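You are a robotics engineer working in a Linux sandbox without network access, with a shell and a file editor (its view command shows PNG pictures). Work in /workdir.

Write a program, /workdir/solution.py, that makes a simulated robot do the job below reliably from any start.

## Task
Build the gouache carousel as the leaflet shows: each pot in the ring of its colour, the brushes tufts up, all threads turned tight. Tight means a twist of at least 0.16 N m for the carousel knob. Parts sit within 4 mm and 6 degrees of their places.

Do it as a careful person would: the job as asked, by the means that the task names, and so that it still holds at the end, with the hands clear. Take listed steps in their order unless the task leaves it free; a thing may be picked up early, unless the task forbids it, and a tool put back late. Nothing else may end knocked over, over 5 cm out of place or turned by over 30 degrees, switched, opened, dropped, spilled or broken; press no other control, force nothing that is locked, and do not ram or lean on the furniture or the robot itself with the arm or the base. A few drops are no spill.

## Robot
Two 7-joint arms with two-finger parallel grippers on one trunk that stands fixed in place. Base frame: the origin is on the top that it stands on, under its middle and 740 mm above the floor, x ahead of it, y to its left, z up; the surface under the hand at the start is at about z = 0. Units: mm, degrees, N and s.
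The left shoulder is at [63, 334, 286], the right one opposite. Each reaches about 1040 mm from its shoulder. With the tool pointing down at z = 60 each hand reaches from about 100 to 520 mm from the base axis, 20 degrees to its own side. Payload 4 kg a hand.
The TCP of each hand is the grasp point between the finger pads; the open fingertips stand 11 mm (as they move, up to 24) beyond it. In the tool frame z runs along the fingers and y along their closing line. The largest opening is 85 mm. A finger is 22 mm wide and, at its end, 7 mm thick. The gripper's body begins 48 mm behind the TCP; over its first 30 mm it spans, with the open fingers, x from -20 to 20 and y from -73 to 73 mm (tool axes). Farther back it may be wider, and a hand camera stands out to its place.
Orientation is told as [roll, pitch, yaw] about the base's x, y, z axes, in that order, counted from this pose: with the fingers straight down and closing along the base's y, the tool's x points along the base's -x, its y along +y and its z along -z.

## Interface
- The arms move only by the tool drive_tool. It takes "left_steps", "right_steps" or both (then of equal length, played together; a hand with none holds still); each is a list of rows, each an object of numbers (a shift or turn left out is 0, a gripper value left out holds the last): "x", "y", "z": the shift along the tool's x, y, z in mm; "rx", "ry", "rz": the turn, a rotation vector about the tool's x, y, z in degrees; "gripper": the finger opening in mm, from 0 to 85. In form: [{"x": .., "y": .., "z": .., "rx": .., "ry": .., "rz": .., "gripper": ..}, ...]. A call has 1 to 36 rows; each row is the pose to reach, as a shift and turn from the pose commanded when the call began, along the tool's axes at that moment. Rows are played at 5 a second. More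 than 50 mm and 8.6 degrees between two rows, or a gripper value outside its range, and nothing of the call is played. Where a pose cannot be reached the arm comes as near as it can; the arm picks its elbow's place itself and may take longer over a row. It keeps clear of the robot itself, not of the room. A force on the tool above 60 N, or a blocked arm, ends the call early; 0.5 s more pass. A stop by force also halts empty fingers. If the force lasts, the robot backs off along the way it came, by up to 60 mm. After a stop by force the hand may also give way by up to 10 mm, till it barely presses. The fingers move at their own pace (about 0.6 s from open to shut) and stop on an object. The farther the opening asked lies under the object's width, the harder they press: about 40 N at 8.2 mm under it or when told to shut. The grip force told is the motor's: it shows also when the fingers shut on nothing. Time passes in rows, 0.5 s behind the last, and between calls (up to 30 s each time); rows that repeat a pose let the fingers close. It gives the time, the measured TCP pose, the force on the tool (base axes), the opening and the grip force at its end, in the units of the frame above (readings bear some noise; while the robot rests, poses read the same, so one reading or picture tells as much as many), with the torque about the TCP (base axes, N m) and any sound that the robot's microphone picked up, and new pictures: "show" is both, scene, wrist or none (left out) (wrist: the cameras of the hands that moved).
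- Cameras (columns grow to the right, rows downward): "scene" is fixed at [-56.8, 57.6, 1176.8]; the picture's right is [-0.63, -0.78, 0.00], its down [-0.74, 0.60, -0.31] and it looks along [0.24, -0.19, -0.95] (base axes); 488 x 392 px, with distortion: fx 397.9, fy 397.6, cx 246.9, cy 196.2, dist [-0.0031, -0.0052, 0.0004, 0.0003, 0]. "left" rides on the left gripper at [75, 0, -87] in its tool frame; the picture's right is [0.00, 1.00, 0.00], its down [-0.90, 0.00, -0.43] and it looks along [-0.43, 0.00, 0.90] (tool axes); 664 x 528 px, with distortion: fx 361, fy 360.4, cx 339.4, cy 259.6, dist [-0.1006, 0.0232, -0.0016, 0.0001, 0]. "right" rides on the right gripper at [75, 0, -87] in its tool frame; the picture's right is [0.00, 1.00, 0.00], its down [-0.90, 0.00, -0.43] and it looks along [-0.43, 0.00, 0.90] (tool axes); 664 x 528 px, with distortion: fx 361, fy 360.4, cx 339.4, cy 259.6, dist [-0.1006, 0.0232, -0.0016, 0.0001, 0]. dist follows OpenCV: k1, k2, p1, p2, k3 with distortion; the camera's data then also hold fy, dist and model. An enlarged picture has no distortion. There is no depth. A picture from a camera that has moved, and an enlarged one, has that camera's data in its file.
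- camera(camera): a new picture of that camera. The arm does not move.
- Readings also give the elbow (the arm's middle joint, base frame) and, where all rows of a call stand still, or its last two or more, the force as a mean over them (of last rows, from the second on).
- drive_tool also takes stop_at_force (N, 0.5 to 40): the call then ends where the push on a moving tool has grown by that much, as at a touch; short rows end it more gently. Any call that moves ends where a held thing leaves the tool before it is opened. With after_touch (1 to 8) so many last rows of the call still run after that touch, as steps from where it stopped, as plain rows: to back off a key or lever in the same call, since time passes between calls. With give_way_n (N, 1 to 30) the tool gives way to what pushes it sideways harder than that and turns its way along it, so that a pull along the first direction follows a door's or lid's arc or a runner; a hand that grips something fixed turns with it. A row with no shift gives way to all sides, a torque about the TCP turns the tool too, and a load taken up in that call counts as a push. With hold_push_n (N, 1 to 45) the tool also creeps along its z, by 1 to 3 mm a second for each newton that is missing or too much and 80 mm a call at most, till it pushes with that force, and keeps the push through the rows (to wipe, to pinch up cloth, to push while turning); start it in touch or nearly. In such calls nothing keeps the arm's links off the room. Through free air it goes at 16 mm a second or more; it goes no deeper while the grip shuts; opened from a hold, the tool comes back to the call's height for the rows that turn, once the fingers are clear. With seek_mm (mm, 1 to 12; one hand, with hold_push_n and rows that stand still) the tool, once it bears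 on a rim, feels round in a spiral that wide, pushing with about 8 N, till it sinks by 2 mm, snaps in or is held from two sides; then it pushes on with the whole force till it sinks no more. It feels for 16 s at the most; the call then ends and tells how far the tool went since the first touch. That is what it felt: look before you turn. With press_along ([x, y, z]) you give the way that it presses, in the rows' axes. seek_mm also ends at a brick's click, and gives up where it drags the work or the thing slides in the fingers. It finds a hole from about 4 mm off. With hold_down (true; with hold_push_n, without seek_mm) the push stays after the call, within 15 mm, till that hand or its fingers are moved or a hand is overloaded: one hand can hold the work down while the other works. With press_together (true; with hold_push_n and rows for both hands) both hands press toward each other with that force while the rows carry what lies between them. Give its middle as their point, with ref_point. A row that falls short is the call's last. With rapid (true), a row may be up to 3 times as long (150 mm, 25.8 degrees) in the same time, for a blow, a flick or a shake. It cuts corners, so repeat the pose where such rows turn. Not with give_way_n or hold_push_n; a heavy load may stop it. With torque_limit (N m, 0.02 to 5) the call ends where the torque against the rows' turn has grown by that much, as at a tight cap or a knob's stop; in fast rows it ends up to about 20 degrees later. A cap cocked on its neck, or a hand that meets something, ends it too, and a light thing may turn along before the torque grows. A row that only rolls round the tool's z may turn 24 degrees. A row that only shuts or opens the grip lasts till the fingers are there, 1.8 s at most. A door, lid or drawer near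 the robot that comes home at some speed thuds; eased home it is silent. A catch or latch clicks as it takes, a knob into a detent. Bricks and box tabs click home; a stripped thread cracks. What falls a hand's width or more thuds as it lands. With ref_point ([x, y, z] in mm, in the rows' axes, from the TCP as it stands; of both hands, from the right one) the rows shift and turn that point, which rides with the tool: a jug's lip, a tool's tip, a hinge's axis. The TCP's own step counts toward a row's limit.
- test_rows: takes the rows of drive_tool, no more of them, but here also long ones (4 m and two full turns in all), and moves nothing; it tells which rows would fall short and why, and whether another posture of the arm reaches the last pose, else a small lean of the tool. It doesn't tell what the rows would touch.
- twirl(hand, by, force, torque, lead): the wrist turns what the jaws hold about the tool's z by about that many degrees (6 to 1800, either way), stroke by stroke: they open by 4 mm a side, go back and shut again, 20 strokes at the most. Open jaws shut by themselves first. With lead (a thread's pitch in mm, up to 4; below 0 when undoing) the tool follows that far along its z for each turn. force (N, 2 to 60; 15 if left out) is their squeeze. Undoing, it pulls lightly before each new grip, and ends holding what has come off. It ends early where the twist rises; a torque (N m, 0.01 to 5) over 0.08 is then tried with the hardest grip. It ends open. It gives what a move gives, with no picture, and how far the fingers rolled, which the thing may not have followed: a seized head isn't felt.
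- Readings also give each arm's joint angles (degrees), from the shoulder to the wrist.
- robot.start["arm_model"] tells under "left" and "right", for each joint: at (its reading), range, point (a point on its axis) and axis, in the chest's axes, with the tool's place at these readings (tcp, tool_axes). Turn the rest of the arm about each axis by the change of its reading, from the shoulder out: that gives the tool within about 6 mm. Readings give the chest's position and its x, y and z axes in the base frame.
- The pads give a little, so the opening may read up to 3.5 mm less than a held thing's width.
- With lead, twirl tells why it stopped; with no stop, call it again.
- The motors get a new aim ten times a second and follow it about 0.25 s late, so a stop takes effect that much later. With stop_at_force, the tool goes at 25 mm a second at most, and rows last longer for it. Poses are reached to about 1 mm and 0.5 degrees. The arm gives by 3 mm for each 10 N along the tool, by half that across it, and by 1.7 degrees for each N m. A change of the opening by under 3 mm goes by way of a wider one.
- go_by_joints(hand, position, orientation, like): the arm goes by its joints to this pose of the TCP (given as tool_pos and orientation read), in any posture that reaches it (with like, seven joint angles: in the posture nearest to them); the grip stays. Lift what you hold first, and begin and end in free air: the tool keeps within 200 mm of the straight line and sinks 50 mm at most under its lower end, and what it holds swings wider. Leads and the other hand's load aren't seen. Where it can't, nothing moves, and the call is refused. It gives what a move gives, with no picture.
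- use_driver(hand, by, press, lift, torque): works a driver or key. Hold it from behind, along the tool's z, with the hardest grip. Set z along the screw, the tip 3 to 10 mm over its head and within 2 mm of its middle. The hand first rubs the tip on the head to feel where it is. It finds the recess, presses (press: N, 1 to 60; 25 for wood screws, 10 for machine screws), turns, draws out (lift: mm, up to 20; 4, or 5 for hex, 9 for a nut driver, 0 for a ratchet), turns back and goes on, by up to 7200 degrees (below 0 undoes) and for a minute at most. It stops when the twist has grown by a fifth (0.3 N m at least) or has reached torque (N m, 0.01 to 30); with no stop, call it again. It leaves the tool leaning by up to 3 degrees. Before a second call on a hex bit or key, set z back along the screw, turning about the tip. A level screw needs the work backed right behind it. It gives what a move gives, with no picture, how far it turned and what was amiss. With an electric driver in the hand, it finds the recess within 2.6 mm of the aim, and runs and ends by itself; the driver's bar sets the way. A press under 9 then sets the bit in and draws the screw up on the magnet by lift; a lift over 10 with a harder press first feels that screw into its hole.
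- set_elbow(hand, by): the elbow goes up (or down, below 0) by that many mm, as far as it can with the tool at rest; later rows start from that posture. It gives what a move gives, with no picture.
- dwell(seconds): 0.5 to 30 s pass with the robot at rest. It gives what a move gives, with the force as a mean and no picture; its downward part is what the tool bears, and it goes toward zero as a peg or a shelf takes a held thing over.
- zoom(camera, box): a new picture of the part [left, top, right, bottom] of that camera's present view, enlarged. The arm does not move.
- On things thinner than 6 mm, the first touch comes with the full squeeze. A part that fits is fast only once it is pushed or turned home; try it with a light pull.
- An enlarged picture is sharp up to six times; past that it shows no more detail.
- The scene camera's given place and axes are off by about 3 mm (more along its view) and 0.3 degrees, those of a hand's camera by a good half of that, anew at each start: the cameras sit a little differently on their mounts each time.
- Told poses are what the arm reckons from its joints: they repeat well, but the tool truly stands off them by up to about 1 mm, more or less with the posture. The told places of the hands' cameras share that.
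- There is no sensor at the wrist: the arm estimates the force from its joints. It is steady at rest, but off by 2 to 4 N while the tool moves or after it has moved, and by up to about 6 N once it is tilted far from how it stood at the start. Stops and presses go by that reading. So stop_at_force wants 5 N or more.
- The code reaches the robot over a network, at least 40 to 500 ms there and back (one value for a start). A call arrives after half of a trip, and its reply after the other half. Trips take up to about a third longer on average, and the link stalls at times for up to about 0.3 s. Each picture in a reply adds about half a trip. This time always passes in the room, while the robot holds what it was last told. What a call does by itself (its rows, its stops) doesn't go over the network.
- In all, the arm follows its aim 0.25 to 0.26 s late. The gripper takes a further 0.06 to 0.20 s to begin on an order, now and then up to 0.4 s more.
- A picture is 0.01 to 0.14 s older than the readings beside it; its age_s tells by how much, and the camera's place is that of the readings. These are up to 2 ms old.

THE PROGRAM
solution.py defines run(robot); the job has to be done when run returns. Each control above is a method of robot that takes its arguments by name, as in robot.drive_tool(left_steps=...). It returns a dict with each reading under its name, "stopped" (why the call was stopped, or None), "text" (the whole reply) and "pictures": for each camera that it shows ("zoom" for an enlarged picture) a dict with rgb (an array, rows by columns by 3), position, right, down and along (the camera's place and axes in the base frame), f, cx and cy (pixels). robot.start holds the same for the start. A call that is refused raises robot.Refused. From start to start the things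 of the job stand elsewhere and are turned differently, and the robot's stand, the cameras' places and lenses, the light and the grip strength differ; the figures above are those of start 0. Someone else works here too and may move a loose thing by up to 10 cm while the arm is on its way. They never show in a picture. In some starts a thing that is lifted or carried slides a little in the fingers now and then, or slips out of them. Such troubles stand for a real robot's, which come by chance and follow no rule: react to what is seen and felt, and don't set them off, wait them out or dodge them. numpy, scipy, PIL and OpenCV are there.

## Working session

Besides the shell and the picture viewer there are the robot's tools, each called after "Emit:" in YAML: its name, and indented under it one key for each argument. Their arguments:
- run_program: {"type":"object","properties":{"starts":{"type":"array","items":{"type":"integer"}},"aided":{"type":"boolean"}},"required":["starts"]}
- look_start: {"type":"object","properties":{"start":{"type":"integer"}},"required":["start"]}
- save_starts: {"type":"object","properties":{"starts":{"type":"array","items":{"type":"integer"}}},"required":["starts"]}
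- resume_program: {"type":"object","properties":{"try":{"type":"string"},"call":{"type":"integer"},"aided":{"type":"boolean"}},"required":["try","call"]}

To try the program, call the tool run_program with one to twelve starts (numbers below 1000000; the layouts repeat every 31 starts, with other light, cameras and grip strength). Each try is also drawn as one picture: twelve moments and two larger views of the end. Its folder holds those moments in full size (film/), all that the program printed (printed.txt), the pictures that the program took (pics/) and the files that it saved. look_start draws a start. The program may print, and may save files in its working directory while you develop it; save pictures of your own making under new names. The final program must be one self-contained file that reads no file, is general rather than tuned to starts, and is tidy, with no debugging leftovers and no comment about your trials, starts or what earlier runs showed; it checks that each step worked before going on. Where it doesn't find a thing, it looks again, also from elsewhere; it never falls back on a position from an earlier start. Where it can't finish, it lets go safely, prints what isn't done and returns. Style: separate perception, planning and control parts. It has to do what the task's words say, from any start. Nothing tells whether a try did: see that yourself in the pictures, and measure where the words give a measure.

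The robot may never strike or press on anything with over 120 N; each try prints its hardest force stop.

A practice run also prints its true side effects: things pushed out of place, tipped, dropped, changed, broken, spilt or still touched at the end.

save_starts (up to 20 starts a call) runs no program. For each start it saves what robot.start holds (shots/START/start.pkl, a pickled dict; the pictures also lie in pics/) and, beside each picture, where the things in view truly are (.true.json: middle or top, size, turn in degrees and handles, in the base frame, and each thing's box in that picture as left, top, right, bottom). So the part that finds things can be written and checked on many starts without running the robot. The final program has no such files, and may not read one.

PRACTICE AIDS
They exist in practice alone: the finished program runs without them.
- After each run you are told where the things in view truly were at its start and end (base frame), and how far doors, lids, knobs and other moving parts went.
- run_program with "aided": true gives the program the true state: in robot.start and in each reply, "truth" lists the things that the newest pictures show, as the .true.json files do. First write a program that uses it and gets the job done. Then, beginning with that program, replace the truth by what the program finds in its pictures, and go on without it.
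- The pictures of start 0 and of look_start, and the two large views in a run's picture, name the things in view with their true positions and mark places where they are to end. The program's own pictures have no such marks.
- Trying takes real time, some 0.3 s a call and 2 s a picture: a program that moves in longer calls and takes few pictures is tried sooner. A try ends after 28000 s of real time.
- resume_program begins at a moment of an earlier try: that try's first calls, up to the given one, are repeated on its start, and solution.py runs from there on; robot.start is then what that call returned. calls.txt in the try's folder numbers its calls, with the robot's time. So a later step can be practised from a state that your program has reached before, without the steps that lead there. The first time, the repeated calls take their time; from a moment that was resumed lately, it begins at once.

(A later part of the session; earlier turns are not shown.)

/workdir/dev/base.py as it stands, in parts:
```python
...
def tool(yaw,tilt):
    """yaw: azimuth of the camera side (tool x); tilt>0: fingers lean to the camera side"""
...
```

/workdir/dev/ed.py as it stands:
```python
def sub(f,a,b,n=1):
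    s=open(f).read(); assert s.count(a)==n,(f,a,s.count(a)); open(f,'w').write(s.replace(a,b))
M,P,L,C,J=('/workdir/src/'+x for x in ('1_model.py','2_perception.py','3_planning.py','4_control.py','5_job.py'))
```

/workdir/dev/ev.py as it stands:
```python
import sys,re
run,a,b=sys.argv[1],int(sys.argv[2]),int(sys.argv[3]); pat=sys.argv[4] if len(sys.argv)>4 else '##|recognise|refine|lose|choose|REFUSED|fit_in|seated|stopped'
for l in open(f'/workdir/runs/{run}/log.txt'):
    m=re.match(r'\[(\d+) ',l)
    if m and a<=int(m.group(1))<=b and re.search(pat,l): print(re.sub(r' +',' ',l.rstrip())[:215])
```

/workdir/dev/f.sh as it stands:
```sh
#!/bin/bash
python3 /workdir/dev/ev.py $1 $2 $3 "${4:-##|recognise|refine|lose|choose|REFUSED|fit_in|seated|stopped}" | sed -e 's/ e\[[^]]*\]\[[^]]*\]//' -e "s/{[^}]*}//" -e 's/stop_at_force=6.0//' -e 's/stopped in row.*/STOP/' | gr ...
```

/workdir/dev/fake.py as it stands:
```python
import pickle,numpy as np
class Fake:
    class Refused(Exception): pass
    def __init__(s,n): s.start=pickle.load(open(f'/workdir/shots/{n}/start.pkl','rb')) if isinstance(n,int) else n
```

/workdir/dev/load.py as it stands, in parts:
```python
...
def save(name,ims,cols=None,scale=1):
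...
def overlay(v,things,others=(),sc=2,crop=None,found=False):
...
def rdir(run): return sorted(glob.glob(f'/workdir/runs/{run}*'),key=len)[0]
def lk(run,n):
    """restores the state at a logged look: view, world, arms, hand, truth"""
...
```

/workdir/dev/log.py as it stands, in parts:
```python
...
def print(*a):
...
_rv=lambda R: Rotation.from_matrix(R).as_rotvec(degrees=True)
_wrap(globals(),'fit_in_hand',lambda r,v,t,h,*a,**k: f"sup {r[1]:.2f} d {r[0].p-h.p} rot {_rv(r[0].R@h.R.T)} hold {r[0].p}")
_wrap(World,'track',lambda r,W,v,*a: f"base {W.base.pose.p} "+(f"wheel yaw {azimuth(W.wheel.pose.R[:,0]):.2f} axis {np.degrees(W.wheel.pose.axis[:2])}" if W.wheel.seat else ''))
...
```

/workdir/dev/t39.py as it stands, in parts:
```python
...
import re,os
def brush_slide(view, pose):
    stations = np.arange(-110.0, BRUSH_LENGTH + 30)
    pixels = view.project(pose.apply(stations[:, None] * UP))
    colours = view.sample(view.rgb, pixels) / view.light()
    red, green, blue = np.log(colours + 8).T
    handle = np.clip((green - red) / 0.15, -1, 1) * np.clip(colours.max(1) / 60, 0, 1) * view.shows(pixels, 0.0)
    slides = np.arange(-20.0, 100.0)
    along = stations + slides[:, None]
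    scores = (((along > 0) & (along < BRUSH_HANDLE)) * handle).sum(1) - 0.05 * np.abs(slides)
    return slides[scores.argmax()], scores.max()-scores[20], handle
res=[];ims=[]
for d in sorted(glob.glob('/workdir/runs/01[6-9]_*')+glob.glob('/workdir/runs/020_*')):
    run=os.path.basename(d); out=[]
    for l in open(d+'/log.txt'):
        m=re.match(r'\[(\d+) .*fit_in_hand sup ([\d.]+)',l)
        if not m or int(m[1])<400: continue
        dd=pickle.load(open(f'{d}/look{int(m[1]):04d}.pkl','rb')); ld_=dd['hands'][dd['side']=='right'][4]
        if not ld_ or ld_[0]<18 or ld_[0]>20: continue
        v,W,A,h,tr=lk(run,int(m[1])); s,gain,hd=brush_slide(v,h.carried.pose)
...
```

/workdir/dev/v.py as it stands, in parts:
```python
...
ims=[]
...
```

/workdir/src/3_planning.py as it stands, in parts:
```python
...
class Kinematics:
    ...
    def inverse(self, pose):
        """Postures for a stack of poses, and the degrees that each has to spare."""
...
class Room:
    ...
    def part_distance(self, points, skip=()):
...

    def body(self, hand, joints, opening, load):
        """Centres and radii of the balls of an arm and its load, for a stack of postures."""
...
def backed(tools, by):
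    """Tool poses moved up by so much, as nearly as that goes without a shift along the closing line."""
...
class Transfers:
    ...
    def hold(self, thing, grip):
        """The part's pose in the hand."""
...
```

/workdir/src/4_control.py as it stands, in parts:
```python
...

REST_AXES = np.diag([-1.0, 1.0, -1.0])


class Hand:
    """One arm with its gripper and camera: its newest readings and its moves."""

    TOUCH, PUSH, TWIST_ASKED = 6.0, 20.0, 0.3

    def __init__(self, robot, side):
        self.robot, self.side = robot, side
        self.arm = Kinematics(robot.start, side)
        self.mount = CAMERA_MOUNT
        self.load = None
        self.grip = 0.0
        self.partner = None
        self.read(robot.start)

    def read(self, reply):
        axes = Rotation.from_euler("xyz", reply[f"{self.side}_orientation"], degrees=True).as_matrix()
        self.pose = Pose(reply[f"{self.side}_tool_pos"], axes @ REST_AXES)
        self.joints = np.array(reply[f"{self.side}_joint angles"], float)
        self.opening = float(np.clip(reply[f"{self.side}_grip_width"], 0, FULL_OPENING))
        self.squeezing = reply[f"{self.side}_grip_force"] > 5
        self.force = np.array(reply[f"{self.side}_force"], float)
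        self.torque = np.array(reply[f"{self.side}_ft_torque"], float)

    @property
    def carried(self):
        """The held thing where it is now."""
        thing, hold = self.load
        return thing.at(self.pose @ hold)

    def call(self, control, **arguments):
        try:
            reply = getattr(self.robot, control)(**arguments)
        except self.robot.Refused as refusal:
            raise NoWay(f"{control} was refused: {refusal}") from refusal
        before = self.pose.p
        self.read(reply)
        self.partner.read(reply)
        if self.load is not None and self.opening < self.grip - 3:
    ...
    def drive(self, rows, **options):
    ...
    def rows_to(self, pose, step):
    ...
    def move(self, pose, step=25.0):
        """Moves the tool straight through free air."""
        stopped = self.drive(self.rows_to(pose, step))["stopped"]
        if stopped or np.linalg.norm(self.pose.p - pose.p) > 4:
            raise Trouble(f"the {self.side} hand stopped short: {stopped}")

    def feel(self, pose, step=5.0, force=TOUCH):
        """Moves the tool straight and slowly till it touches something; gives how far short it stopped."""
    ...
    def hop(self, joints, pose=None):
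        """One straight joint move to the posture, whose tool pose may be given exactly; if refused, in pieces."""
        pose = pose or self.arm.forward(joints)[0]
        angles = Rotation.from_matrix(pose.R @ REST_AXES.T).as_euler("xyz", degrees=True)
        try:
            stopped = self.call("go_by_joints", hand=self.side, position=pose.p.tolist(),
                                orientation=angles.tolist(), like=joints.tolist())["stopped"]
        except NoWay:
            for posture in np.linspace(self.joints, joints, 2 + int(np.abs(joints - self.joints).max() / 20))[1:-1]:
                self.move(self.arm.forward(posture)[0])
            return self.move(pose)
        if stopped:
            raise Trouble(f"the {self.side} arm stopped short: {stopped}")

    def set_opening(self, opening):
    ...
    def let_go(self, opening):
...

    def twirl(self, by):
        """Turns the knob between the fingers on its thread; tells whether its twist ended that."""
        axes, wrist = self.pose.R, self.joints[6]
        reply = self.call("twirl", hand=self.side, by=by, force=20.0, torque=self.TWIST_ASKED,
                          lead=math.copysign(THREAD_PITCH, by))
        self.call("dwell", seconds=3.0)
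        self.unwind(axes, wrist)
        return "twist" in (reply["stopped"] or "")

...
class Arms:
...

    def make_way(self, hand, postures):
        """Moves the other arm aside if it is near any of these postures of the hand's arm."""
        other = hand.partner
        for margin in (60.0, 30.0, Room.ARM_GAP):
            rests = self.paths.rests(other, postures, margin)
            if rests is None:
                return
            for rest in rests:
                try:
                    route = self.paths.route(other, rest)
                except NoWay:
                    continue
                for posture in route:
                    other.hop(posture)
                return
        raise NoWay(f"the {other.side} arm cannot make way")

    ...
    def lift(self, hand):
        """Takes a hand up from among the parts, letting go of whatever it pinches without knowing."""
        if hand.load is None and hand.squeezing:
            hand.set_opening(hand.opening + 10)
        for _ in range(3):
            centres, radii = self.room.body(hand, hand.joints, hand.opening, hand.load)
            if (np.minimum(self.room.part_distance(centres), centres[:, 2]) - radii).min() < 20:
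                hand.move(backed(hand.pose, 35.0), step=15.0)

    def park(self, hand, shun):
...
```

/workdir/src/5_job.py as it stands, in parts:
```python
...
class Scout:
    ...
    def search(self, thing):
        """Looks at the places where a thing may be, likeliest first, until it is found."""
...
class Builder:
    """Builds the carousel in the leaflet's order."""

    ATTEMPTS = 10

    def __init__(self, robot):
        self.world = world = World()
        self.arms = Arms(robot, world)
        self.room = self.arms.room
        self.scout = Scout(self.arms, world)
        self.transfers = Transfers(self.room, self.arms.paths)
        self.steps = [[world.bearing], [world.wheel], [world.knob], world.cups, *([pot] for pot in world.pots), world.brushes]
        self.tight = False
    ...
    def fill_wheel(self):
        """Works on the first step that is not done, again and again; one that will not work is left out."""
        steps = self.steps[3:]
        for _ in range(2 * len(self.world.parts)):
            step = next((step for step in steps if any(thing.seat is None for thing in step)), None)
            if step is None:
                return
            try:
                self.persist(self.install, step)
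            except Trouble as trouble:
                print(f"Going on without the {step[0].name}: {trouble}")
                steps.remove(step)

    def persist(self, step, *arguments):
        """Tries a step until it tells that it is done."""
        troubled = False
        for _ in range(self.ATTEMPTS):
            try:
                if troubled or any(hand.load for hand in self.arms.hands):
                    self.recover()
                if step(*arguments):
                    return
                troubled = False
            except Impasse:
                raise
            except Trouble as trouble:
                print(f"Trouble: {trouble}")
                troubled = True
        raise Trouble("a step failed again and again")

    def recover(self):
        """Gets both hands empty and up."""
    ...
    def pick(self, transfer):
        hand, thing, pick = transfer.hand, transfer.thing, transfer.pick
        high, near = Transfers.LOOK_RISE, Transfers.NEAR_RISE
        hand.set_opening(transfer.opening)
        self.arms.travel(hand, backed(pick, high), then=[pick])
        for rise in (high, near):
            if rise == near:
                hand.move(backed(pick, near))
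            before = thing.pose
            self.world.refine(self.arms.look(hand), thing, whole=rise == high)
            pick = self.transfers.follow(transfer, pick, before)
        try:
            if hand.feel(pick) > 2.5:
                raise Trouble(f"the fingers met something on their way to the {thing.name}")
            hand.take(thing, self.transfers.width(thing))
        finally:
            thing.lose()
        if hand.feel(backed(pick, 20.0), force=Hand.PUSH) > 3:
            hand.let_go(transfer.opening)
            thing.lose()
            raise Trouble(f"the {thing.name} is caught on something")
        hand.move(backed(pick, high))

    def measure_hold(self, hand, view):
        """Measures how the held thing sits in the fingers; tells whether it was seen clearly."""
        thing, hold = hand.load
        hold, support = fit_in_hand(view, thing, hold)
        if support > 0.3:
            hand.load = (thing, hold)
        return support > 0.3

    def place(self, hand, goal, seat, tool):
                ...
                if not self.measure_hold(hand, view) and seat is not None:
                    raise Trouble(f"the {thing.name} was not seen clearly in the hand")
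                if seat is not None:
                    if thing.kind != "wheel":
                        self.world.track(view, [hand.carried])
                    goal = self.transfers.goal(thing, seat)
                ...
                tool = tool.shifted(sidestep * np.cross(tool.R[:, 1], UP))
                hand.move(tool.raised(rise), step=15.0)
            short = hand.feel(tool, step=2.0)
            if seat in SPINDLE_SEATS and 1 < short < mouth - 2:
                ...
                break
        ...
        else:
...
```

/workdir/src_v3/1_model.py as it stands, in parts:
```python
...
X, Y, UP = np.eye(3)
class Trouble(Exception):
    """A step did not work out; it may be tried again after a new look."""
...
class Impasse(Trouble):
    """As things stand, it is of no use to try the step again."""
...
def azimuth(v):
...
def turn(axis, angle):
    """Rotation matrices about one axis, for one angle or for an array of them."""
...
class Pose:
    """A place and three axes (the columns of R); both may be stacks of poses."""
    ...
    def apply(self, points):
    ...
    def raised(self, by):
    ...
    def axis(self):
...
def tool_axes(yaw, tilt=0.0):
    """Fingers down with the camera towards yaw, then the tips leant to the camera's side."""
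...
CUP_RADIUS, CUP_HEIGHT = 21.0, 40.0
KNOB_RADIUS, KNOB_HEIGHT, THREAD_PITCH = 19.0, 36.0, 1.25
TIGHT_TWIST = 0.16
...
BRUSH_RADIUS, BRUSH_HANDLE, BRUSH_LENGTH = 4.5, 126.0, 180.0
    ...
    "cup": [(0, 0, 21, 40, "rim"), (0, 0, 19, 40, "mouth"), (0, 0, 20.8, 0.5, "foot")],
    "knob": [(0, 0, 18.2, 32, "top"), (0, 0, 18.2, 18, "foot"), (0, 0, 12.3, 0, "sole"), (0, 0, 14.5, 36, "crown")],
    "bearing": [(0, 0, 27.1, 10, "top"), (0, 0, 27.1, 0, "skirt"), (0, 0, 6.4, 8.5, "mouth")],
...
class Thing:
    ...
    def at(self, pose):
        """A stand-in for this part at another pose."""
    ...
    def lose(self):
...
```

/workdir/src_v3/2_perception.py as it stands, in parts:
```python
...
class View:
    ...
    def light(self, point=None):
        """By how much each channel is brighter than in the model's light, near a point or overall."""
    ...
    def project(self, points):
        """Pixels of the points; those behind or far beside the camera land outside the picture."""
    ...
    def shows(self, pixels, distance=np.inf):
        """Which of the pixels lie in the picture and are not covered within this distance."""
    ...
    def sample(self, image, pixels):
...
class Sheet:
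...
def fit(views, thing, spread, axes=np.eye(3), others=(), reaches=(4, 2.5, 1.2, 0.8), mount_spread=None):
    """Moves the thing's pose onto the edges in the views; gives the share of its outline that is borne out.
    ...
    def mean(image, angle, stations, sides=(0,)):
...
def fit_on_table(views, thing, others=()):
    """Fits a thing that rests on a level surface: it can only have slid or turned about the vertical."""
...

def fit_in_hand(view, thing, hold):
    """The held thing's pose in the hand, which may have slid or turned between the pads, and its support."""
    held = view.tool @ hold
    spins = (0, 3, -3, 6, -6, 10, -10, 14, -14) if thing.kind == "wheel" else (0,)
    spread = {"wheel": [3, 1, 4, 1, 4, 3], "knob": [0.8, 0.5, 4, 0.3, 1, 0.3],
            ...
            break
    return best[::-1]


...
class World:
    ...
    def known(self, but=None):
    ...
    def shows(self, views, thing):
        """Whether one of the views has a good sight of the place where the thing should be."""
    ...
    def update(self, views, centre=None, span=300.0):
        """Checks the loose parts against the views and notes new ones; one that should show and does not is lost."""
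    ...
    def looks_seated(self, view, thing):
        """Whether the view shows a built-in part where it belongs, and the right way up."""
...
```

```bash
cd /workdir && cat > /tmp/e.py <<'E'
exec(open('/workdir/dev/ed.py').read())
sub(P,'''def fit_in_hand(view, thing, hold):
    """The held thing's pose in the hand, which may have slid or turned between the pads, and its support."""
    held = view.tool @ hold
''','''def brush_slide(view, pose):
    """Roughly how far a held brush has slid towards its foot, by where its handle's green shows on its axis."""
    stations, slides = np.arange(-110.0, BRUSH_LENGTH + 30), np.arange(-20.0, 100.0)
    pixels = view.project(pose.apply(stations[:, None] * UP))
    colours = view.sample(view.rgb, pixels) / view.light()
    red, green, _ = np.log(colours + 8).T
    greenness = np.clip((green - red) / 0.15, -1, 1) * np.minimum(colours.max(1) / 60, 1) * view.shows(pixels, 0.0)
    on_handle = np.abs(stations + slides[:, None] - BRUSH_HANDLE / 2) < BRUSH_HANDLE / 2
    return slides[(on_handle @ greenness - 0.05 * np.abs(slides)).argmax()]


def fit_in_hand(view, thing, hold):
    """The held thing's pose in the hand, which may have slid or turned between the pads, and whether that is sure."""
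    held = view.tool @ hold
    far_slide = brush_slide(view, held) if thing.kind == "brush" else 0.0
    if far_slide > 27:
        return hold @ Pose(-(far_slide + 20) * UP), False
''')
sub(P,'''    return best[::-1]
''','''    return (best[1], True) if best[0] > 0.3 else (hold, False)
''')
sub(J,'''        hold, support = fit_in_hand(view, thing, hold)
        if support > 0.3:
            hand.load = (thing, hold)
        return support > 0.3
''','''        hold, sure = fit_in_hand(view, thing, hold)
        hand.load = (thing, hold)
        return sure
''')
sub(J,'''                hand.move(tool.raised(rise), step=15.0)
''','''                if hand.feel(tool.raised(rise), force=Hand.NUDGE) > 3:
                    raise Trouble(f"the {thing.name} met something on the way to its place")
''')
sub(J,'''            hand.let_go(transfer.opening)
            thing.lose()
            raise Trouble(f"the {thing.name} is caught on something")
''','''            hand.abandon()
            raise Trouble(f"the {thing.name} is caught on something")
''')
sub(J,'''                print(f"Trouble: {trouble}")
                troubled = True
''','''                print(f"Trouble: {trouble}")
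                troubled = True
            if sum(hand.bumps for hand in self.arms.hands) >= self.BUMPS:
                raise Impasse("the arms keep running into things")
''')
sub(J,'    ATTEMPTS = 10\n','    ATTEMPTS, BUMPS = 10, 3\n')
sub(J,'''            except Trouble as trouble:
                print(f"Going on without''','''            except Trouble as trouble:
                if self.arms.bumps >= self.BUMPS:
                    raise
                print(f"Going on without''')
sub(J,'if sum(hand.bumps for hand in self.arms.hands) >= self.BUMPS:','if self.arms.bumps >= self.BUMPS:')
sub(C,'TOUCH, PUSH, TWIST_ASKED = 6.0, 20.0, 0.3','TOUCH, NUDGE, PUSH, TWIST_ASKED = 6.0, 12.0, 20.0, 0.3')
sub(C,'''        self.grip = 0.0
''','''        self.grip = 0.0
        self.bumps = 0
''')
sub(C,'''        stopped = self.drive(self.rows_to(pose, step))["stopped"]
        if stopped or np.linalg.norm(self.pose.p - pose.p) > 4:
            raise Trouble(f"the {self.side} hand stopped short: {stopped}")
''','''        self.check_free(self.drive(self.rows_to(pose, step)))
        if np.linalg.norm(self.pose.p - pose.p) > 4:
            raise Trouble(f"the {self.side} hand stopped short")

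    def check_free(self, reply):
        """If a move that was meant to be free was stopped, lets go of the load, so as not to drag anything by it."""
        if reply["stopped"]:
            self.bumps += 1
            self.abandon()
            raise Trouble(f"the {self.side} arm ran into something: {reply['stopped']}")
''')
sub(C,'''        angles = Rotation.from_matrix(pose.R @ REST_AXES.T).as_euler("xyz", degrees=True)
        try:
            stopped = self.call("go_by_joints", hand=self.side, position=pose.p.tolist(),
                                orientation=angles.tolist(), like=joints.tolist())["stopped"]
''','''        try:
            reply = self.call("go_by_joints", hand=self.side, position=pose.p.tolist(),
                              orientation=orientation_of(pose.R), like=joints.tolist())
''')
sub(C,'''        if stopped:
            raise Trouble(f"the {self.side} arm stopped short: {stopped}")
''','''        self.check_free(reply)
''')
sub(C,'''REST_AXES = np.diag([-1.0, 1.0, -1.0])
''','''REST_AXES = np.diag([-1.0, 1.0, -1.0])


def axes_of(orientation):
    """The tool's axes for an orientation as the robot tells it."""
    roll, pitch, yaw = orientation
    return turn(UP, yaw) @ turn(Y, pitch) @ turn(X, roll) @ REST_AXES


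def orientation_of(axes):
    """Roll, pitch and yaw for the tool's axes."""
    yaw = azimuth(-axes[:, 0])
    rest = turn(UP, -yaw) @ axes @ REST_AXES.T
    roll, pitch = np.degrees(np.arctan2([-rest[1, 2], -rest[2, 0]], [rest[1, 1], rest[0, 0]]))
    return [float(roll), float(pitch), float(yaw)]
''')
sub(C,'''        axes = Rotation.from_euler("xyz", reply[f"{self.side}_orientation"], degrees=True).as_matrix()
        self.pose = Pose(reply[f"{self.side}_tool_pos"], axes @ REST_AXES)
''','''        self.pose = Pose(reply[f"{self.side}_tool_pos"], axes_of(reply[f"{self.side}_orientation"]))
''')
sub(C,'''    def twirl(self, by):
''','''    def abandon(self):
        """Lets go of the load, if there is one; where that ends up is then unknown."""
        if self.load is not None:
            thing = self.load[0]
            self.let_go(self.opening + 10)
            thing.lose()

    def twirl(self, by):
''')
sub(C,'''    def make_way(self, hand, postures):
''','''    @property
    def bumps(self):
        """How often an arm has run into something."""
        return sum(hand.bumps for hand in self.hands)

    def make_way(self, hand, postures):
''')
sub(C,'''        """Takes a hand up from among the parts, letting go of whatever it pinches without knowing."""
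        if hand.load is None and hand.squeezing:
            hand.set_opening(hand.opening + 10)
        for _ in range(3):
            centres, radii = self.room.body(hand, hand.joints, hand.opening, hand.load)
            if (np.minimum(self.room.part_distance(centres), centres[:, 2]) - radii).min() < 20:
                hand.move(backed(hand.pose, 35.0), step=15.0)
''','''        """Takes a hand straight up from among the parts, the higher the farther its load may have slid.

        It lets go of whatever it pinches without knowing, and of a load that is caught."""
        if hand.load is None and hand.squeezing:
            hand.set_opening(hand.opening + 10)
        for _ in range(3 if hand.load is None else 5):
            centres, radii = self.room.body(hand, hand.joints, hand.opening, hand.load)
            gap = (np.minimum(self.room.part_distance(centres), centres[:, 2]) - radii).min()
            if gap > 20 + (0 if hand.load is None else hand.load[0].height / 4):
                return
            if hand.feel(backed(hand.pose, 35.0), force=Hand.PUSH) > 10:
                hand.abandon()
''')
E
python3 /tmp/e.py && sed -i 's/f"sup {r\[1\]:.2f} d/f"sure {r[1]} d/' dev/log.py && cat > /tmp/t.py <<'E'
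exec(open('/workdir/dev/load.py').read())
rng=np.random.default_rng(0); e=0
for R in list(Rotation.random(300,1).as_matrix())+[tool_axes(a,t) for a in (0,33,90,180,-120) for t in (90,-90,0,89.999)]:
    o=orientation_of(R); e=max(e,np.abs(Rotation.from_euler('xyz',o,degrees=True).as_matrix()@REST_AXES-R).max(),np.abs(axes_of(o)-R).max())
print(e)
E
python3 /tmp/t.py; grep -n "fit_in_hand" dev/*.py | cut -c1-100; cat dev/t13.py | head -40
```

```text
7.216449660063518e-16
dev/log.py:55:_wrap(globals(),'fit_in_hand',lambda r,v,t,h,*a,**k: f"sure {r[1]} d {r[0].p-h.p} rot 
dev/t15.py:14:            if k==0: e.append((fit_in_hand(v,*h.load)[0].p-h.load[1].p)[[0,2]])
dev/t16.py:17:            if k==0: e.append((fit_in_hand(v,*h.load)[0].p-h.load[1].p)[[0,2]])
dev/t17.py:15:        if k==0: t0=time.time(); H,s=fit_in_hand(v,*h.load); print('  ',h.load[0].kind
dev/t31.py:8:        if arm and 'fit_in_hand' in l: ns.append(int(l[1:].split()[0])); arm=False
dev/t33.py:7:        if arm and 'fit_in_hand' in l: ns.append(int(l[1:].split()[0])); arm=False
dev/t33.py:11:        H,s=fit_in_hand(v,b,hold); d=H.p-hold.p; print(run[4:],n,hold.p[[0,2]].round()
dev/t35.py:8:        if arm and 'fit_in_hand' in l: ns.append(int(l[1:].split()[0])); arm=False
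dev/t39.py:17:        m=re.match(r'\[(\d+) .*fit_in_hand sup ([\d.]+)',l)
exec(open('/workdir/dev/load.py').read())
# dry run of the planner over whole jobs
DEBUG=globals().get('DEBUG')
def tele(h,q,pose=None):
    if h.load and W.wheel.seat and h.load[0].kind!='knob':
        m=h.arm.forward(np.linspace(h.joints,q,40))[0].apply(h.load[0].at(h.load[1]).middle); d=np.linalg.norm(np.diff(m,axis=0),axis=1); r=np.hypot(*(m-W.wheel.pose.p)[1:,:2].T)
        stat['len']+=round(d.sum()); stat['over']+=round(d[r<135].sum()); stat['in']+=round(d[r<85].sum()); stat['off']+=round(d[~W.on_table(m[1:],40)].sum())
    h.joints=np.array(q); h.pose=pose or h.arm.forward(q)[0]; stat['hops']+=1
Hand.hop=tele
if sys.argv[1]=='nd': Paths.detours=lambda *a: iter(()); del sys.argv[1]
for n in map(int,sys.argv[1:]):
    W,room,P,T,L,R=layout(n); t0=time.time(); stat={'hops':0,'len':0,'over':0,'in':0,'off':0}
    A=Arms.__new__(Arms); A.hands=[L,R]; A.room=room; A.paths=P; row=[]
    def go(h,p): h.joints=h.arm.inverse(p)[0]; h.pose=p
    def carry(m):
        h,t=m.hand,m.thing; h.opening=m.opening
        A.travel(h,backed(m.pick,105),then=[m.pick]); pk=T.follow(m,m.pick,t.pose)
        h.load=(t,T.expected_hold(t,m.pick)); t.lose(); h.opening=T.width(t)
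        tool,rel=T.placement(h,m.goal,m.seat,m.place); A.travel(h,tool.raised(T.hover_rise(t,m.seat)),then=T.working_poses(tool,m.seat))
        t.pose=tool@h.load[1]; h.load=None; t.seat=m.seat; h.opening=rel
        if t.kind=='brush' and m.seat: go(h,tool.shifted(-45*tool.axis))
        W.reseat(); T.failed.clear()
        row.append(f"{t.paint[:3]}{'' if m.seat else '*'}:{h.side[0]}{m.cost:.0f}"+(f"/{angle_between(m.place.axis,-UP):.0f}" if angle_between(m.place.axis,-UP)>1 else ''))
    def install(ts):
        while any(t.seat is None and t.pose for t in ts): carry(T.choose([t for t in ts if t.seat is None and t.pose]))
    try:
        for h in (L,R):
            for p in P.calibration_poses(h,W.base.pose.p): A.travel(h,p)
        for ts in [[W.bearing],[W.wheel],[W.knob],W.cups]+[[p] for p in W.pots]+[W.brushes]: install(ts)
    except Trouble as e:
        row.append('FAIL '+repr(e))
        if DEBUG: DEBUG(e)
    print(n,' '.join(row),stat,round(time.time()-t0),'s',flush=True)
```

```bash
cd /workdir && cat runs/0*/log.txt | grep -v "TEXT\|##" | grep -o "stopped.*" | sed -e 's/[0-9.-]\+/N/g' | cut -c1-150 | sort | uniq -c | sort -rn | head -20; grep -h "## Trouble" runs/01[3-9]*/log.txt runs/020*/log.txt | sed -e 's/^.*## //' -e 's/[0-9.-]\+/N/g' -e 's/the [a-z]* pot/the pot/' | cut -c1-120 | sort | uniq -c | sort -rn | head -40
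```

```text
     51 stopped in row N (right hand): the force on the tool changed by as much as was asked; the commanded pose now lies on the row's line, as far along as t
     29 stopped in row N (left hand): the force on the tool changed by as much as was asked; the commanded pose now lies on the row's line, as far along as th
     29 stopped (left hand): the force on the tool passed its limit at N N (the readings are from after the stop); the commanded pose is now the measured one 
      4 stopped: the twist at the wrist rose to the torque asked for
      2 stopped in row N (right hand): the held thing left the tool; the commanded pose is now the measured one  
      2 stopped in row N (left hand): the held thing left the tool; the commanded pose is now the measured one  
      2 stopped (right hand): the held thing left the tool; the commanded pose is now the measured one  {'heard': 'thud'}
      2 stopped (left hand): the held thing left the tool; the commanded pose is now the measured one  {'heard': 'thud'}
      1 stopped {short:Nf} mm short of its place")
      1 stopped N mm short of its place
      1 stopped (right hand): the held thing left the tool; the commanded pose is now the measured one  
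      1 stopped (left hand): the held thing left the tool; the commanded pose is now the measured one  
     96 Trouble: there is no place to put the brush down
     30 Trouble: there is no way to bring the brush to its place
     29 Trouble: the left arm stopped short: stopped (left hand): the force on the tool passed its limit at N N (the readings ar
     28 Trouble: the pot slipped out of the fingers
     14 Trouble: the wheel stopped N mm short of its place
     13 Trouble: the brush slipped out of the fingers
     10 Trouble: the rinsing cup slipped out of the fingers
      9 Trouble: the pot is not where it was
      8 Trouble: the wheel slipped out of the fingers
      7 Trouble: the knob slipped out of the fingers
      7 Trouble: the bearing ring is not where it was
      6 Trouble: the brush stopped N mm short of its place
      6 Trouble: the bearing ring stopped N mm short of its place
      6 Trouble: the bearing ring slipped out of the fingers
      4 Trouble: the wheel is not where it was
      3 Trouble: the rinsing cup is not where it was
      3 Trouble: the right hand stopped short: None
      3 Trouble: the left hand stopped short: None
      3 Trouble: the carousel was not seen clearly
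      3 Trouble: the brush is not where it was
      2 Trouble: the wheel does not go into its place
      2 Trouble: the knob is not where it was
      2 Trouble: the brush was not seen clearly in the hand
      2 Trouble: the brush does not stand as it should
      2 Trouble: go_by_joints was refused: it found no way there; nothing moved
      1 Trouble: there is no room to put the pot down
      1 Trouble: there is no room to put the brush down
      1 Trouble: there is no room for the fingers round the brush
      1 Trouble: the knob was not seen clearly in the hand
      1 Trouble: the knob is not on the spindle
      1 Trouble: the fingers shut to N mm on the bearing ring
      1 Trouble: the brush does not go into its place
      1 Trouble: the bearing ring does not go into its place
```

```bash
cd /workdir && dev/f.sh 020_start5 112 170 "##|fit_in|refine|lose|twist|twirl" 150 | head -24; for d in runs/020_*; do grep -h "knob resists" $d/log.txt;  n=$(grep -n "knob resists" $d/log.txt | head -1 | cut -d: -f1); sed -n "$((n-20)),$((n-4))p" $d/log.txt | grep "rz': 1.2" | grep -o "Tz [-0-9.]*" | tr '\n' ' '; done; OMP_NUM_THREADS=1 python3 dev/v.py 2 1 020_start5:126,128
```

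```text
[114 276s] ## The right hand takes the knob to: on the thread
[117 280s] refine [ 359.54 -474.59 0. ] truth [] mid [ 359.54 -474.59 18. ]
[119 283s] refine [ 359.77 -474.59 0. ] truth [] mid [ 359.77 -474.59 18. ]
[121 288s] lose knob [ 359.77 -474.59 18. ] pick
[126 301s] fit_in_hand sup 0.39 d [-0.03 0.01 0.95] rot [ 0. 0.13 -0. ] hold [-0.35 0.01 40.05]
[128 304s] fit_in_hand sup 0.30 d [-0.06 -0.03 0.35] rot [ 0. 0.07 -0. ] hold [-0.41 -0.02 40.4 ]
[128 304s] ## Trouble: the knob was not seen clearly in the hand
[131 312s] fit_in_hand sup 0.39 d [0.11 0.22 0.06] rot [ 0. -0.02 -0. ] hold [-0.25 0.23 40.11]
[133 315s] fit_in_hand sup 0.40 d [ 0.05 0.06 -0.02] rot [-0. -0.01 0. ] hold [-0.19 0.29 40.09]
[141 328s] ## The right hand takes the knob to: on the thread
[144 337s] refine [ 435.52 -475.71 0. ] truth [] mid [ 435.52 -475.71 18. ]
[146 340s] refine [ 435.45 -475.68 0. ] truth [] mid [ 435.45 -475.68 18. ]
[148 345s] lose knob [ 435.45 -475.68 18. ] pick
[153 356s] fit_in_hand sup 0.35 d [0.11 0.08 0.69] rot [ 0. 0.02 -0. ] hold [ 0.12 0.08 39.99]
[155 359s] fit_in_hand sup 0.36 d [ 0. -0.04 0.64] rot [ 0.01 0.06 -0. ] hold [ 0.12 0.04 40.63]
[159 431s] twirl r by=1800.0 force=20.0 torque=0.3 lead=1.25 -> [335.0, 34.6, 119.2] F [2.2, 1.1, 1.7] Tz 0.06 w 56.8 0.1
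[165 514s] twirl r by=1800.0 force=20.0 torque=0.3 lead=1.25 -> [335.0, 34.5, 112.0] F [1.1, -0.3, 0.8] Tz 0.21 w 55.7 0.0
[181 549s] ## The knob resists with 0.47 N m and is down tight
Tz 0.17 Tz 0.46 [191 579s] ## The knob resists with 0.34 N m and is down tight
Tz 0.51 Tz 0.56 [179 533s] ## The knob resists with 0.41 N m and is down tight
Tz 0.49 [183 569s] ## The knob resists with 0.33 N m and is down tight
Tz 0.42 Tz 0.33 Tz 0.4 Tz 0.44 Tz 0.51 
```

View /workdir/view/x.png

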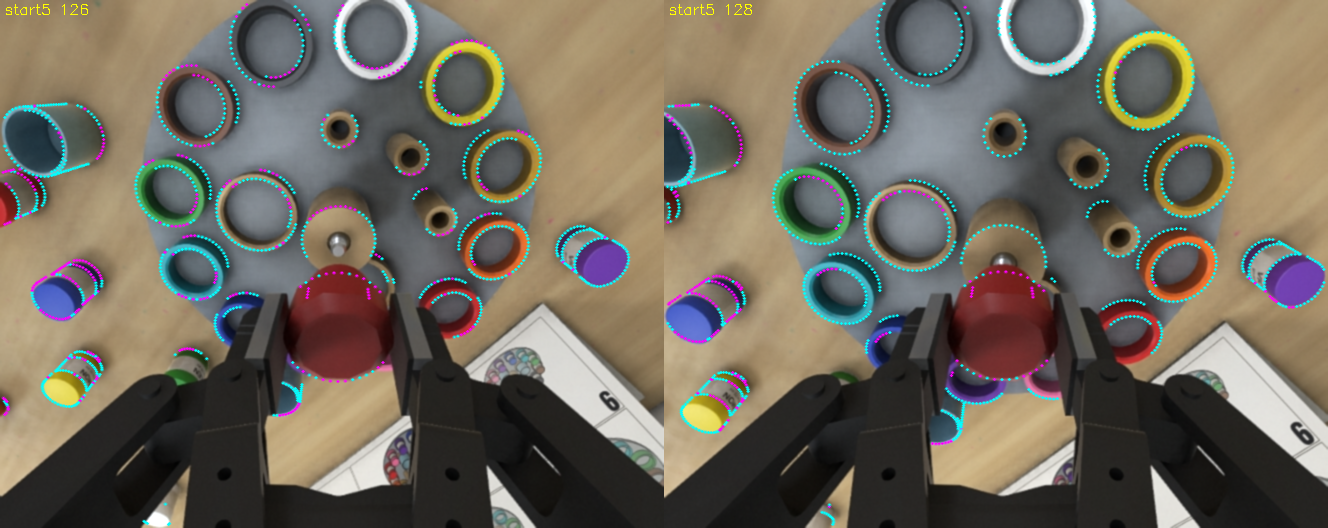

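```bash
cd /workdir && cat > dev/t40.py <<'E'
exec(open('/workdir/dev/load.py').read())
import re,os
ims=[]; L=[]
for d in sorted(glob.glob('/workdir/runs/01[6-9]_*')+glob.glob('/workdir/runs/020_*')):
    run=os.path.basename(d); arm=False; ns=[]
    for l in open(d+'/log.txt'):
        if 'hand takes' in l: arm='knob to: on the thread' in l
        m=re.match(r'\[(\d+) .*fit_in_hand sup ([\d.]+)',l)
        if m and arm: ns.append((int(m[1]),float(m[2])))
    if not ns: continue
    print(run[1:],[s for n,s in ns],end='; '); L+=[(run,n) for n,s in ns]
    if run[:3] in ('018','019','020'):
        v,W,A,h,tr=lk(run,ns[-1][0]); t=h.carried; im=overlay(v,[t],[t],3); c=(v.project(t.middle)*3).astype(int)
        im=im[c[1]-190:c[1]+190,c[0]-170:c[0]+170].copy(); cv2.putText(im,f'{run} {ns[-1][1]}',(4,14),0,.5,(255,255,0),1); ims.append(im)
pickle.dump(L,open('/workdir/dev/knoblooks.pkl','wb'))
save('x',ims,4)
E
OMP_NUM_THREADS=1 python3 dev/t40.py
```

```text
16_start11 [0.45, 0.5]; 16_start13 [0.51, 0.56]; 16_start14 [0.39, 0.51]; 16_start2 [0.48, 0.47]; 16_start5 [0.53, 0.32]; 16_start6 [0.4, 0.44]; 16_start8 [0.51, 0.59]; 16_start9 [0.35, 0.49]; 17_start16 [0.42, 0.48]; 17_start17 [0.41, 0.38]; 17_start19 [0.44, 0.52]; 17_start20 [0.47, 0.63, 0.54, 0.59]; 17_start22 [0.51, 0.47]; 17_start23 [0.42, 0.52]; 17_start24 [0.44, 0.53]; 17_start25 [0.47, 0.51]; 18_start17 [0.41, 0.37]; 18_start27 [0.4, 0.46]; 18_start28 [0.44, 0.53]; 18_start30 [0.36, 0.36]; 19_start19 [0.42, 0.47]; 19_start2 [0.49, 0.45]; 19_start9 [0.39, 0.37]; 20_start11 [0.42, 0.48]; 20_start14 [0.44, 0.34]; 20_start20 [0.56, 0.6]; 20_start5 [0.39, 0.3, 0.39, 0.4, 0.35, 0.36]; 
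```

View /workdir/view/x.png

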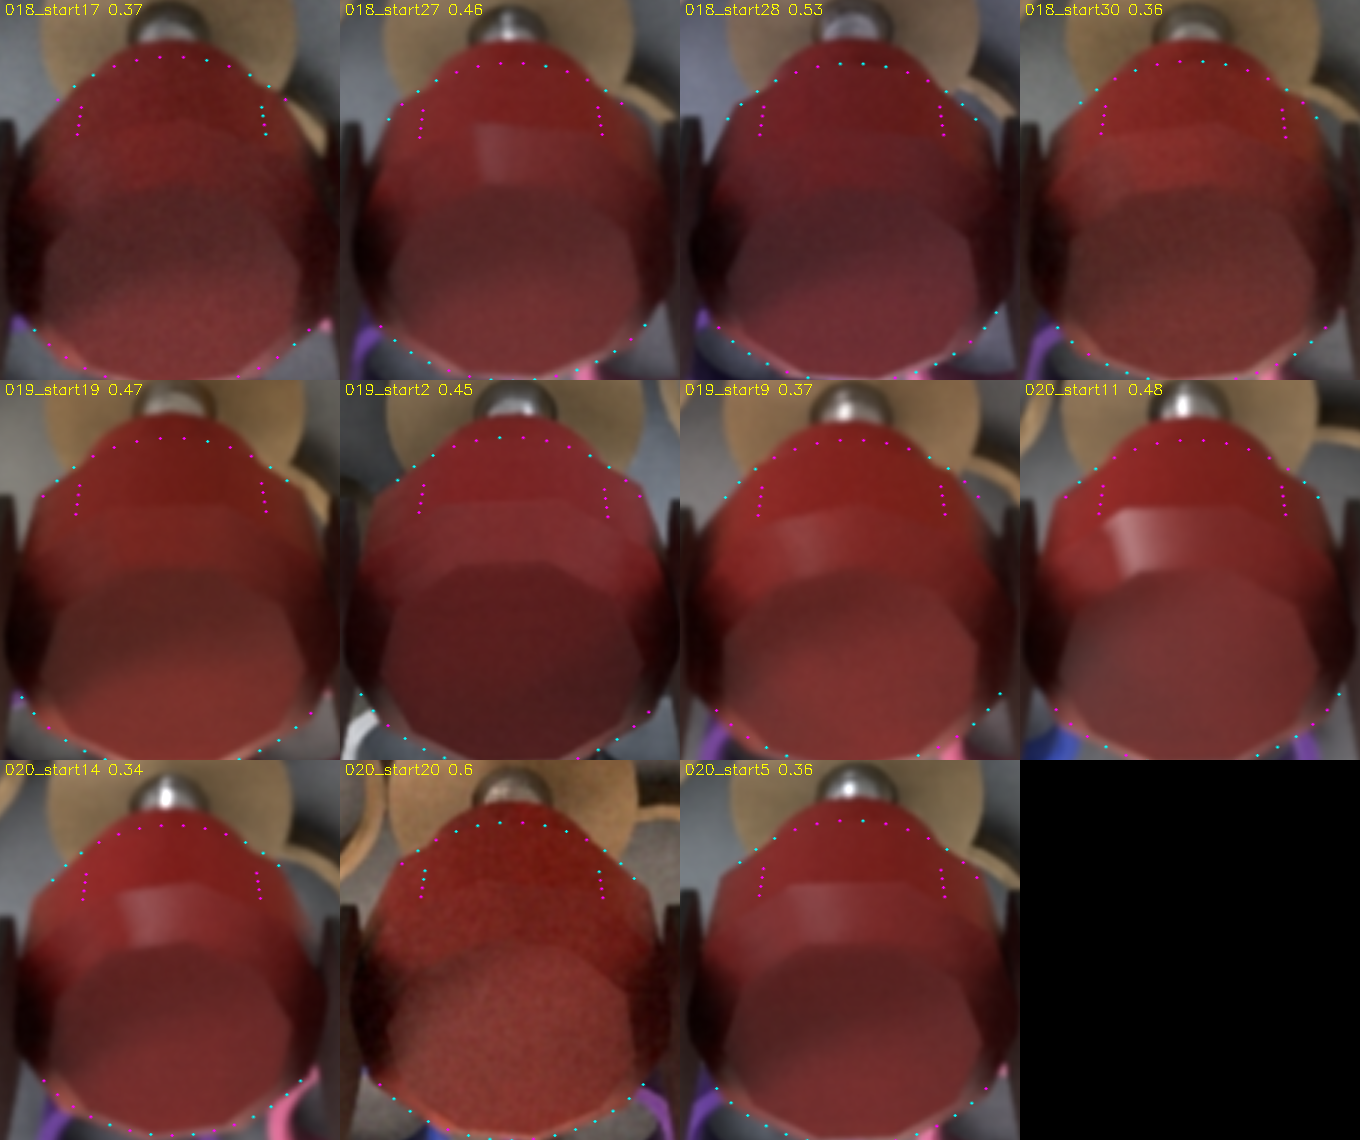

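```bash
cd /workdir && sed -n 125,197p src/2_perception.py
```

```text
    return (np.maximum(to[..., 2], 0) / distance) ** 4 * 300 / np.maximum(distance, 200)


def roundness(views, sheet, level, radius):
    """For each cell, the share of a circle round it that runs along edges in the pictures."""
    reach = int(radius / sheet.step) + 4
    offset = np.arange(-reach, reach + 1)[:, None] + 1j * np.arange(-reach, reach + 1)
    ring = np.exp(-0.5 * ((np.abs(offset) - radius / sheet.step) / 0.7) ** 2)
    ring /= ring.sum()
    phase = np.exp(2j * np.angle(offset))
    total, weight = 0.0, 0.02
    for view in views:
        tone, shown = sheet.lay(view, view.tone, level)
        shown = cv2.erode(shown.astype(np.float32), np.ones((3, 3)))
        gx, gy = (cv2.Sobel(tone, cv2.CV_32F, *order) / 8 for order in ((0, 1), (1, 0)))
        xx, yy, xy = ((a * b).sum(-1) for a, b in ((gx, gx), (gy, gy), (gx, gy)))
        gain = shown / (xx + yy + 0.04 ** 2)
        along = sum(cv2.filter2D(field * gain, -1, ring * part, borderType=cv2.BORDER_CONSTANT)
                    for field, part in ((xx - yy, phase.real), (2 * xy, phase.imag)))
        share = cv2.filter2D(shown, -1, ring, borderType=cv2.BORDER_CONSTANT)
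        counts = steepness(view, sheet.points + level * UP) * np.clip(2.5 * share - 1.5, 0, 1)
        total = total + counts * along / np.maximum(share, 0.5)
        weight = weight + counts
    return (total / weight).astype(np.float32)


def outline(kind, eye):
    """Points on the edges of a part that the eye (in the part's frame) can see, and their tangents."""
    points, tangents = [], []
    for x, y, radius, z, sort in CIRCLES[kind]:
        count = int(np.clip(2.4 * radius, 16, 150))
        out = heading(np.arange(count) * 360.0 / count)
        on = np.array([x, y, z]) + radius * out
        facing, above = (out * unit(eye - on)).sum(1), eye[2] > z
        seen = {"rim": (facing < 0.5) == above if above else facing > 0.05,
                "top": facing < 0.03 if above else facing > 0.05,
                "skirt": (facing > 0) == above,
                "foot": facing > 0.2 if above else facing < 0,
                "sole": facing > 0.7 if above else facing < 0,
                "crown": (facing > 0.7) != above if abs(eye[2] - z) < 0.6 * math.hypot(*eye[:2]) else facing > 1,
                "band": facing > 0.2, "mouth": (facing > -0.03) & above}[sort]
        points.append(on[seen])
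        tangents.append(np.cross(UP, out[seen]))
    aside = math.hypot(eye[0], eye[1])
    for r0, z0, r1, z1 in WALLS.get(kind, ()):
        if aside > max(1.5 * r0, 0.3 * abs(eye[2] - z0)):
            for out in heading(azimuth(eye) + np.array([-1, 1]) * math.degrees(math.acos(r0 / aside))):
                a, b = r0 * out + z0 * UP, r1 * out + z1 * UP
                points.append(np.linspace(a, b, 2 + int((z1 - z0) / 2.5)))
                tangents.append(np.broadcast_to(unit(b - a), points[-1].shape))
    return np.vstack(points), np.vstack(tangents)


def screened(points, eye, things, owner=None):
    """Which of the points a part hides from the eye. The points' owner hides none that lie in it."""
    out = np.zeros(len(points), bool)
    for thing in things:
        back = thing.pose.inverse()
        x, y, radius, low, high = np.array(SOLIDS[thing.kind], float).T
        local = back.apply(points)
        ray = back.apply(eye) - local
        dx, dy, z = local[:, :1] - x, local[:, 1:2] - y, local[:, 2:]
        climb = np.where(np.abs(ray[:, 2:]) < 1e-6, 1e-6, ray[:, 2:])
        enter, leave = np.sort([(low - z) / climb, (high - z) / climb], 0).clip(0, 1)
        nearest = -(dx * ray[:, :1] + dy * ray[:, 1:2]) / np.maximum((ray[:, :2] ** 2).sum(1), 1e-6)[:, None]
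        share = np.clip(nearest, enter, leave)
        crosses = (leave > enter) & (np.hypot(dx + share * ray[:, :1], dy + share * ray[:, 1:2]) < radius + 1)
        sunk = high - 2.5 if thing is not owner else low - 1.5
        inside = (np.hypot(dx, dy) < radius + 1.5) & (z > sunk) & (z < high + 1.5)
        out |= (crosses & ~inside).any(1)
    return out
```

```bash
cd /workdir && cat > dev/t41.py <<'E'
exec(open('/workdir/dev/load.py').read())
import re,os
L=pickle.load(open('/workdir/dev/knoblooks.pkl','rb')); R=[]; seen=set()
for run,n in L:
    if run in seen and len(sys.argv)<2: continue
    seen.add(run)
    v,W,A,h,tr=lk(run,n); t,hold=h.load; g=t.at(v.tool@hold)
    s=fit([v],g,[0.8,0.5,4,0.3,1,0.3],v.tool.R,reaches=(4,2.5,1.5,0.8,0.5,0.4)); R.append([s,*((v.tool.inverse()@g.pose).p-hold.p)])
R=np.array(R); print('hand',R[:,0].min(),R.mean(0),R.std(0))
T=[];S=[]
for run in sorted(seen):
    arm=False; first=True
    for l in open(rdir(run)+'/log.txt'):
        if 'hand takes' in l: arm='knob to' in l
        m=re.match(r'\[(\d+) .*(refine|looks_seated knob)',l)
        if m and (arm or m[2]!='refine'):
            v,W,A,h,tr=lk(run,int(m[1])); k=W.knob
            if k.pose is None: continue
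            g=k.at(k.pose)
            if m[2]=='refine':
                if k.standing: T.append([fit_on_table([v],g,W.known(but=k))])
            else: S.append([fit([v],g,[.7,.7,3,1,1,0],others=W.known(but=k),reaches=(3,2,2,1.2,.8)),*(g.pose.p-k.pose.p),W.looks_seated(v,k)])
T=np.array(T);S=np.array(S); print('table',T.min(),T.mean(),len(T)); print('seated',S.min(0),S.mean(0),S.max(0),len(S))
E
OMP_NUM_THREADS=1 python3 dev/t41.py && cat > /tmp/e.py <<'E'
exec(open('/workdir/dev/ed.py').read())
sub(P,'''    return np.vstack(points), np.vstack(tangents)
''','''    points, tangents = np.vstack(points), np.vstack(tangents)
    shown = knob_edges(points, eye) if kind == "knob" and eye[2] > KNOB_HEIGHT else np.s_[:]
    return points[shown], tangents[shown]


def knob_edges(points, eye):
    """Which points of the knob's outline stand out from above, where its head and its neck overlap in part."""
    level = np.where(points[:, 2] < KNOB_NECK, KNOB_NECK, 0.0)
    crossing = points + (eye - points) * ((level - points[:, 2]) / (eye[2] - points[:, 2]))[:, None]
    return (points[:, 2] > KNOB_NECK) | (np.hypot(*crossing[:, :2].T) > np.where(level > 0, 18.7, 12.8))
''')
sub(M,'KNOB_RADIUS, KNOB_HEIGHT, THREAD_PITCH = 19.0, 36.0, 1.25','KNOB_RADIUS, KNOB_NECK, KNOB_HEIGHT, THREAD_PITCH = 19.0, 18.0, 36.0, 1.25')
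sub(M,'(0, 0, 18.2, 18, "foot"), (0, 0, 12.3, 0, "sole")','(0, 0, 18.2, KNOB_NECK, "foot"), (0, 0, 12.3, 0, "foot")')
E
python3 /tmp/e.py && OMP_NUM_THREADS=1 python3 dev/t41.py
```

```text
hand 0.35127007961273193 [ 0.44 -0.01  0.01  0.59] [0.06 0.11 0.14 0.59]
table 0.018735282 0.69977504 82
seated [ 0.48 -0.53 -0.3  -0.59  1.  ] [ 0.65 -0.16  0.21  0.2   1.  ] [0.74 0.75 0.63 1.17 1.  ] 27
hand 0.5841591954231262 [0.72 0.03 0.01 0.41] [0.07 0.23 0.14 0.59]
table 0.018996883 0.80888677 82
seated [ 0.59 -0.53 -0.34 -0.7   1.  ] [ 0.76 -0.11  0.15  0.13  1.  ] [0.87 0.67 0.52 1.16 1.  ] 27
```

```bash
cd /workdir && python3 - <<'E'
import glob,re,collections,numpy as np
H=collections.defaultdict(list); S=collections.defaultdict(list); F=collections.Counter()
for f in sorted(glob.glob('runs/01[6-9]_*/log.txt')+glob.glob('runs/020_*/log.txt')):
    k=None
    for l in open(f):
        m=re.search(r'hand takes the (.*) to: (.*)',l)
        if m: k=m[1] if m[2]!='a free place' else None
        m=re.search(r'fit_in_hand sup ([\d.]+)',l)
        if m and k: H[k].append(float(m[1]))
        m=re.search(r'looks_seated (.*) (True|False) sup ([\d.]+)',l)
        if m: (S[m[1]].append(float(m[3])) if m[2]=='True' else F.update([m[1]]))
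for k in H: print(f'{k:15}',len(H[k]),np.percentile(H[k],[0,3,50]).round(2),'| seated',len(S[k]),np.percentile(S[k] or [0],[0,3,50]).round(2),'false',F[k])
E
```

```text
bearing ring    70 [0.5  0.52 0.77] | seated 28 [0.62 0.68 0.87] false 0
wheel           86 [0.87 0.88 0.91] | seated 27 [0.8  0.82 0.87] false 0
knob            60 [0.3  0.34 0.45] | seated 27 [0.6  0.62 0.7 ] false 0
rinsing cup     106 [0.54 0.68 0.79] | seated 112 [0.8  0.85 0.93] false 3
scarlet pot     52 [0.84 0.85 0.92] | seated 56 [0.62 0.7  0.86] false 0
orange pot      54 [0.67 0.7  0.85] | seated 57 [0.57 0.63 0.86] false 9
gold pot        54 [0.66 0.72 0.9 ] | seated 57 [0.63 0.68 0.86] false 10
lemon pot       54 [0.58 0.66 0.78] | seated 57 [0.57 0.63 0.83] false 10
turquoise pot   54 [0.71 0.78 0.93] | seated 57 [0.55 0.65 0.84] false 0
cobalt pot      54 [0.64 0.68 0.93] | seated 57 [0.47 0.52 0.81] false 0
violet pot      54 [0.85 0.87 0.92] | seated 57 [0.55 0.57 0.79] false 0
rose pot        54 [0.68 0.69 0.84] | seated 57 [0.5  0.61 0.89] false 0
white pot       54 [0.57 0.58 0.65] | seated 57 [0.5  0.58 0.76] false 3
black pot       54 [0.86 0.88 0.94] | seated 57 [0.55 0.68 0.86] false 2
umber pot       54 [0.7  0.71 0.93] | seated 57 [0.58 0.67 0.84] false 2
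green pot       54 [0.87 0.88 0.93] | seated 57 [0.63 0.71 0.83] false 1
brush           164 [0.07 0.7  0.85] | seated 161 [0.45 0.55 0.84] false 33
```

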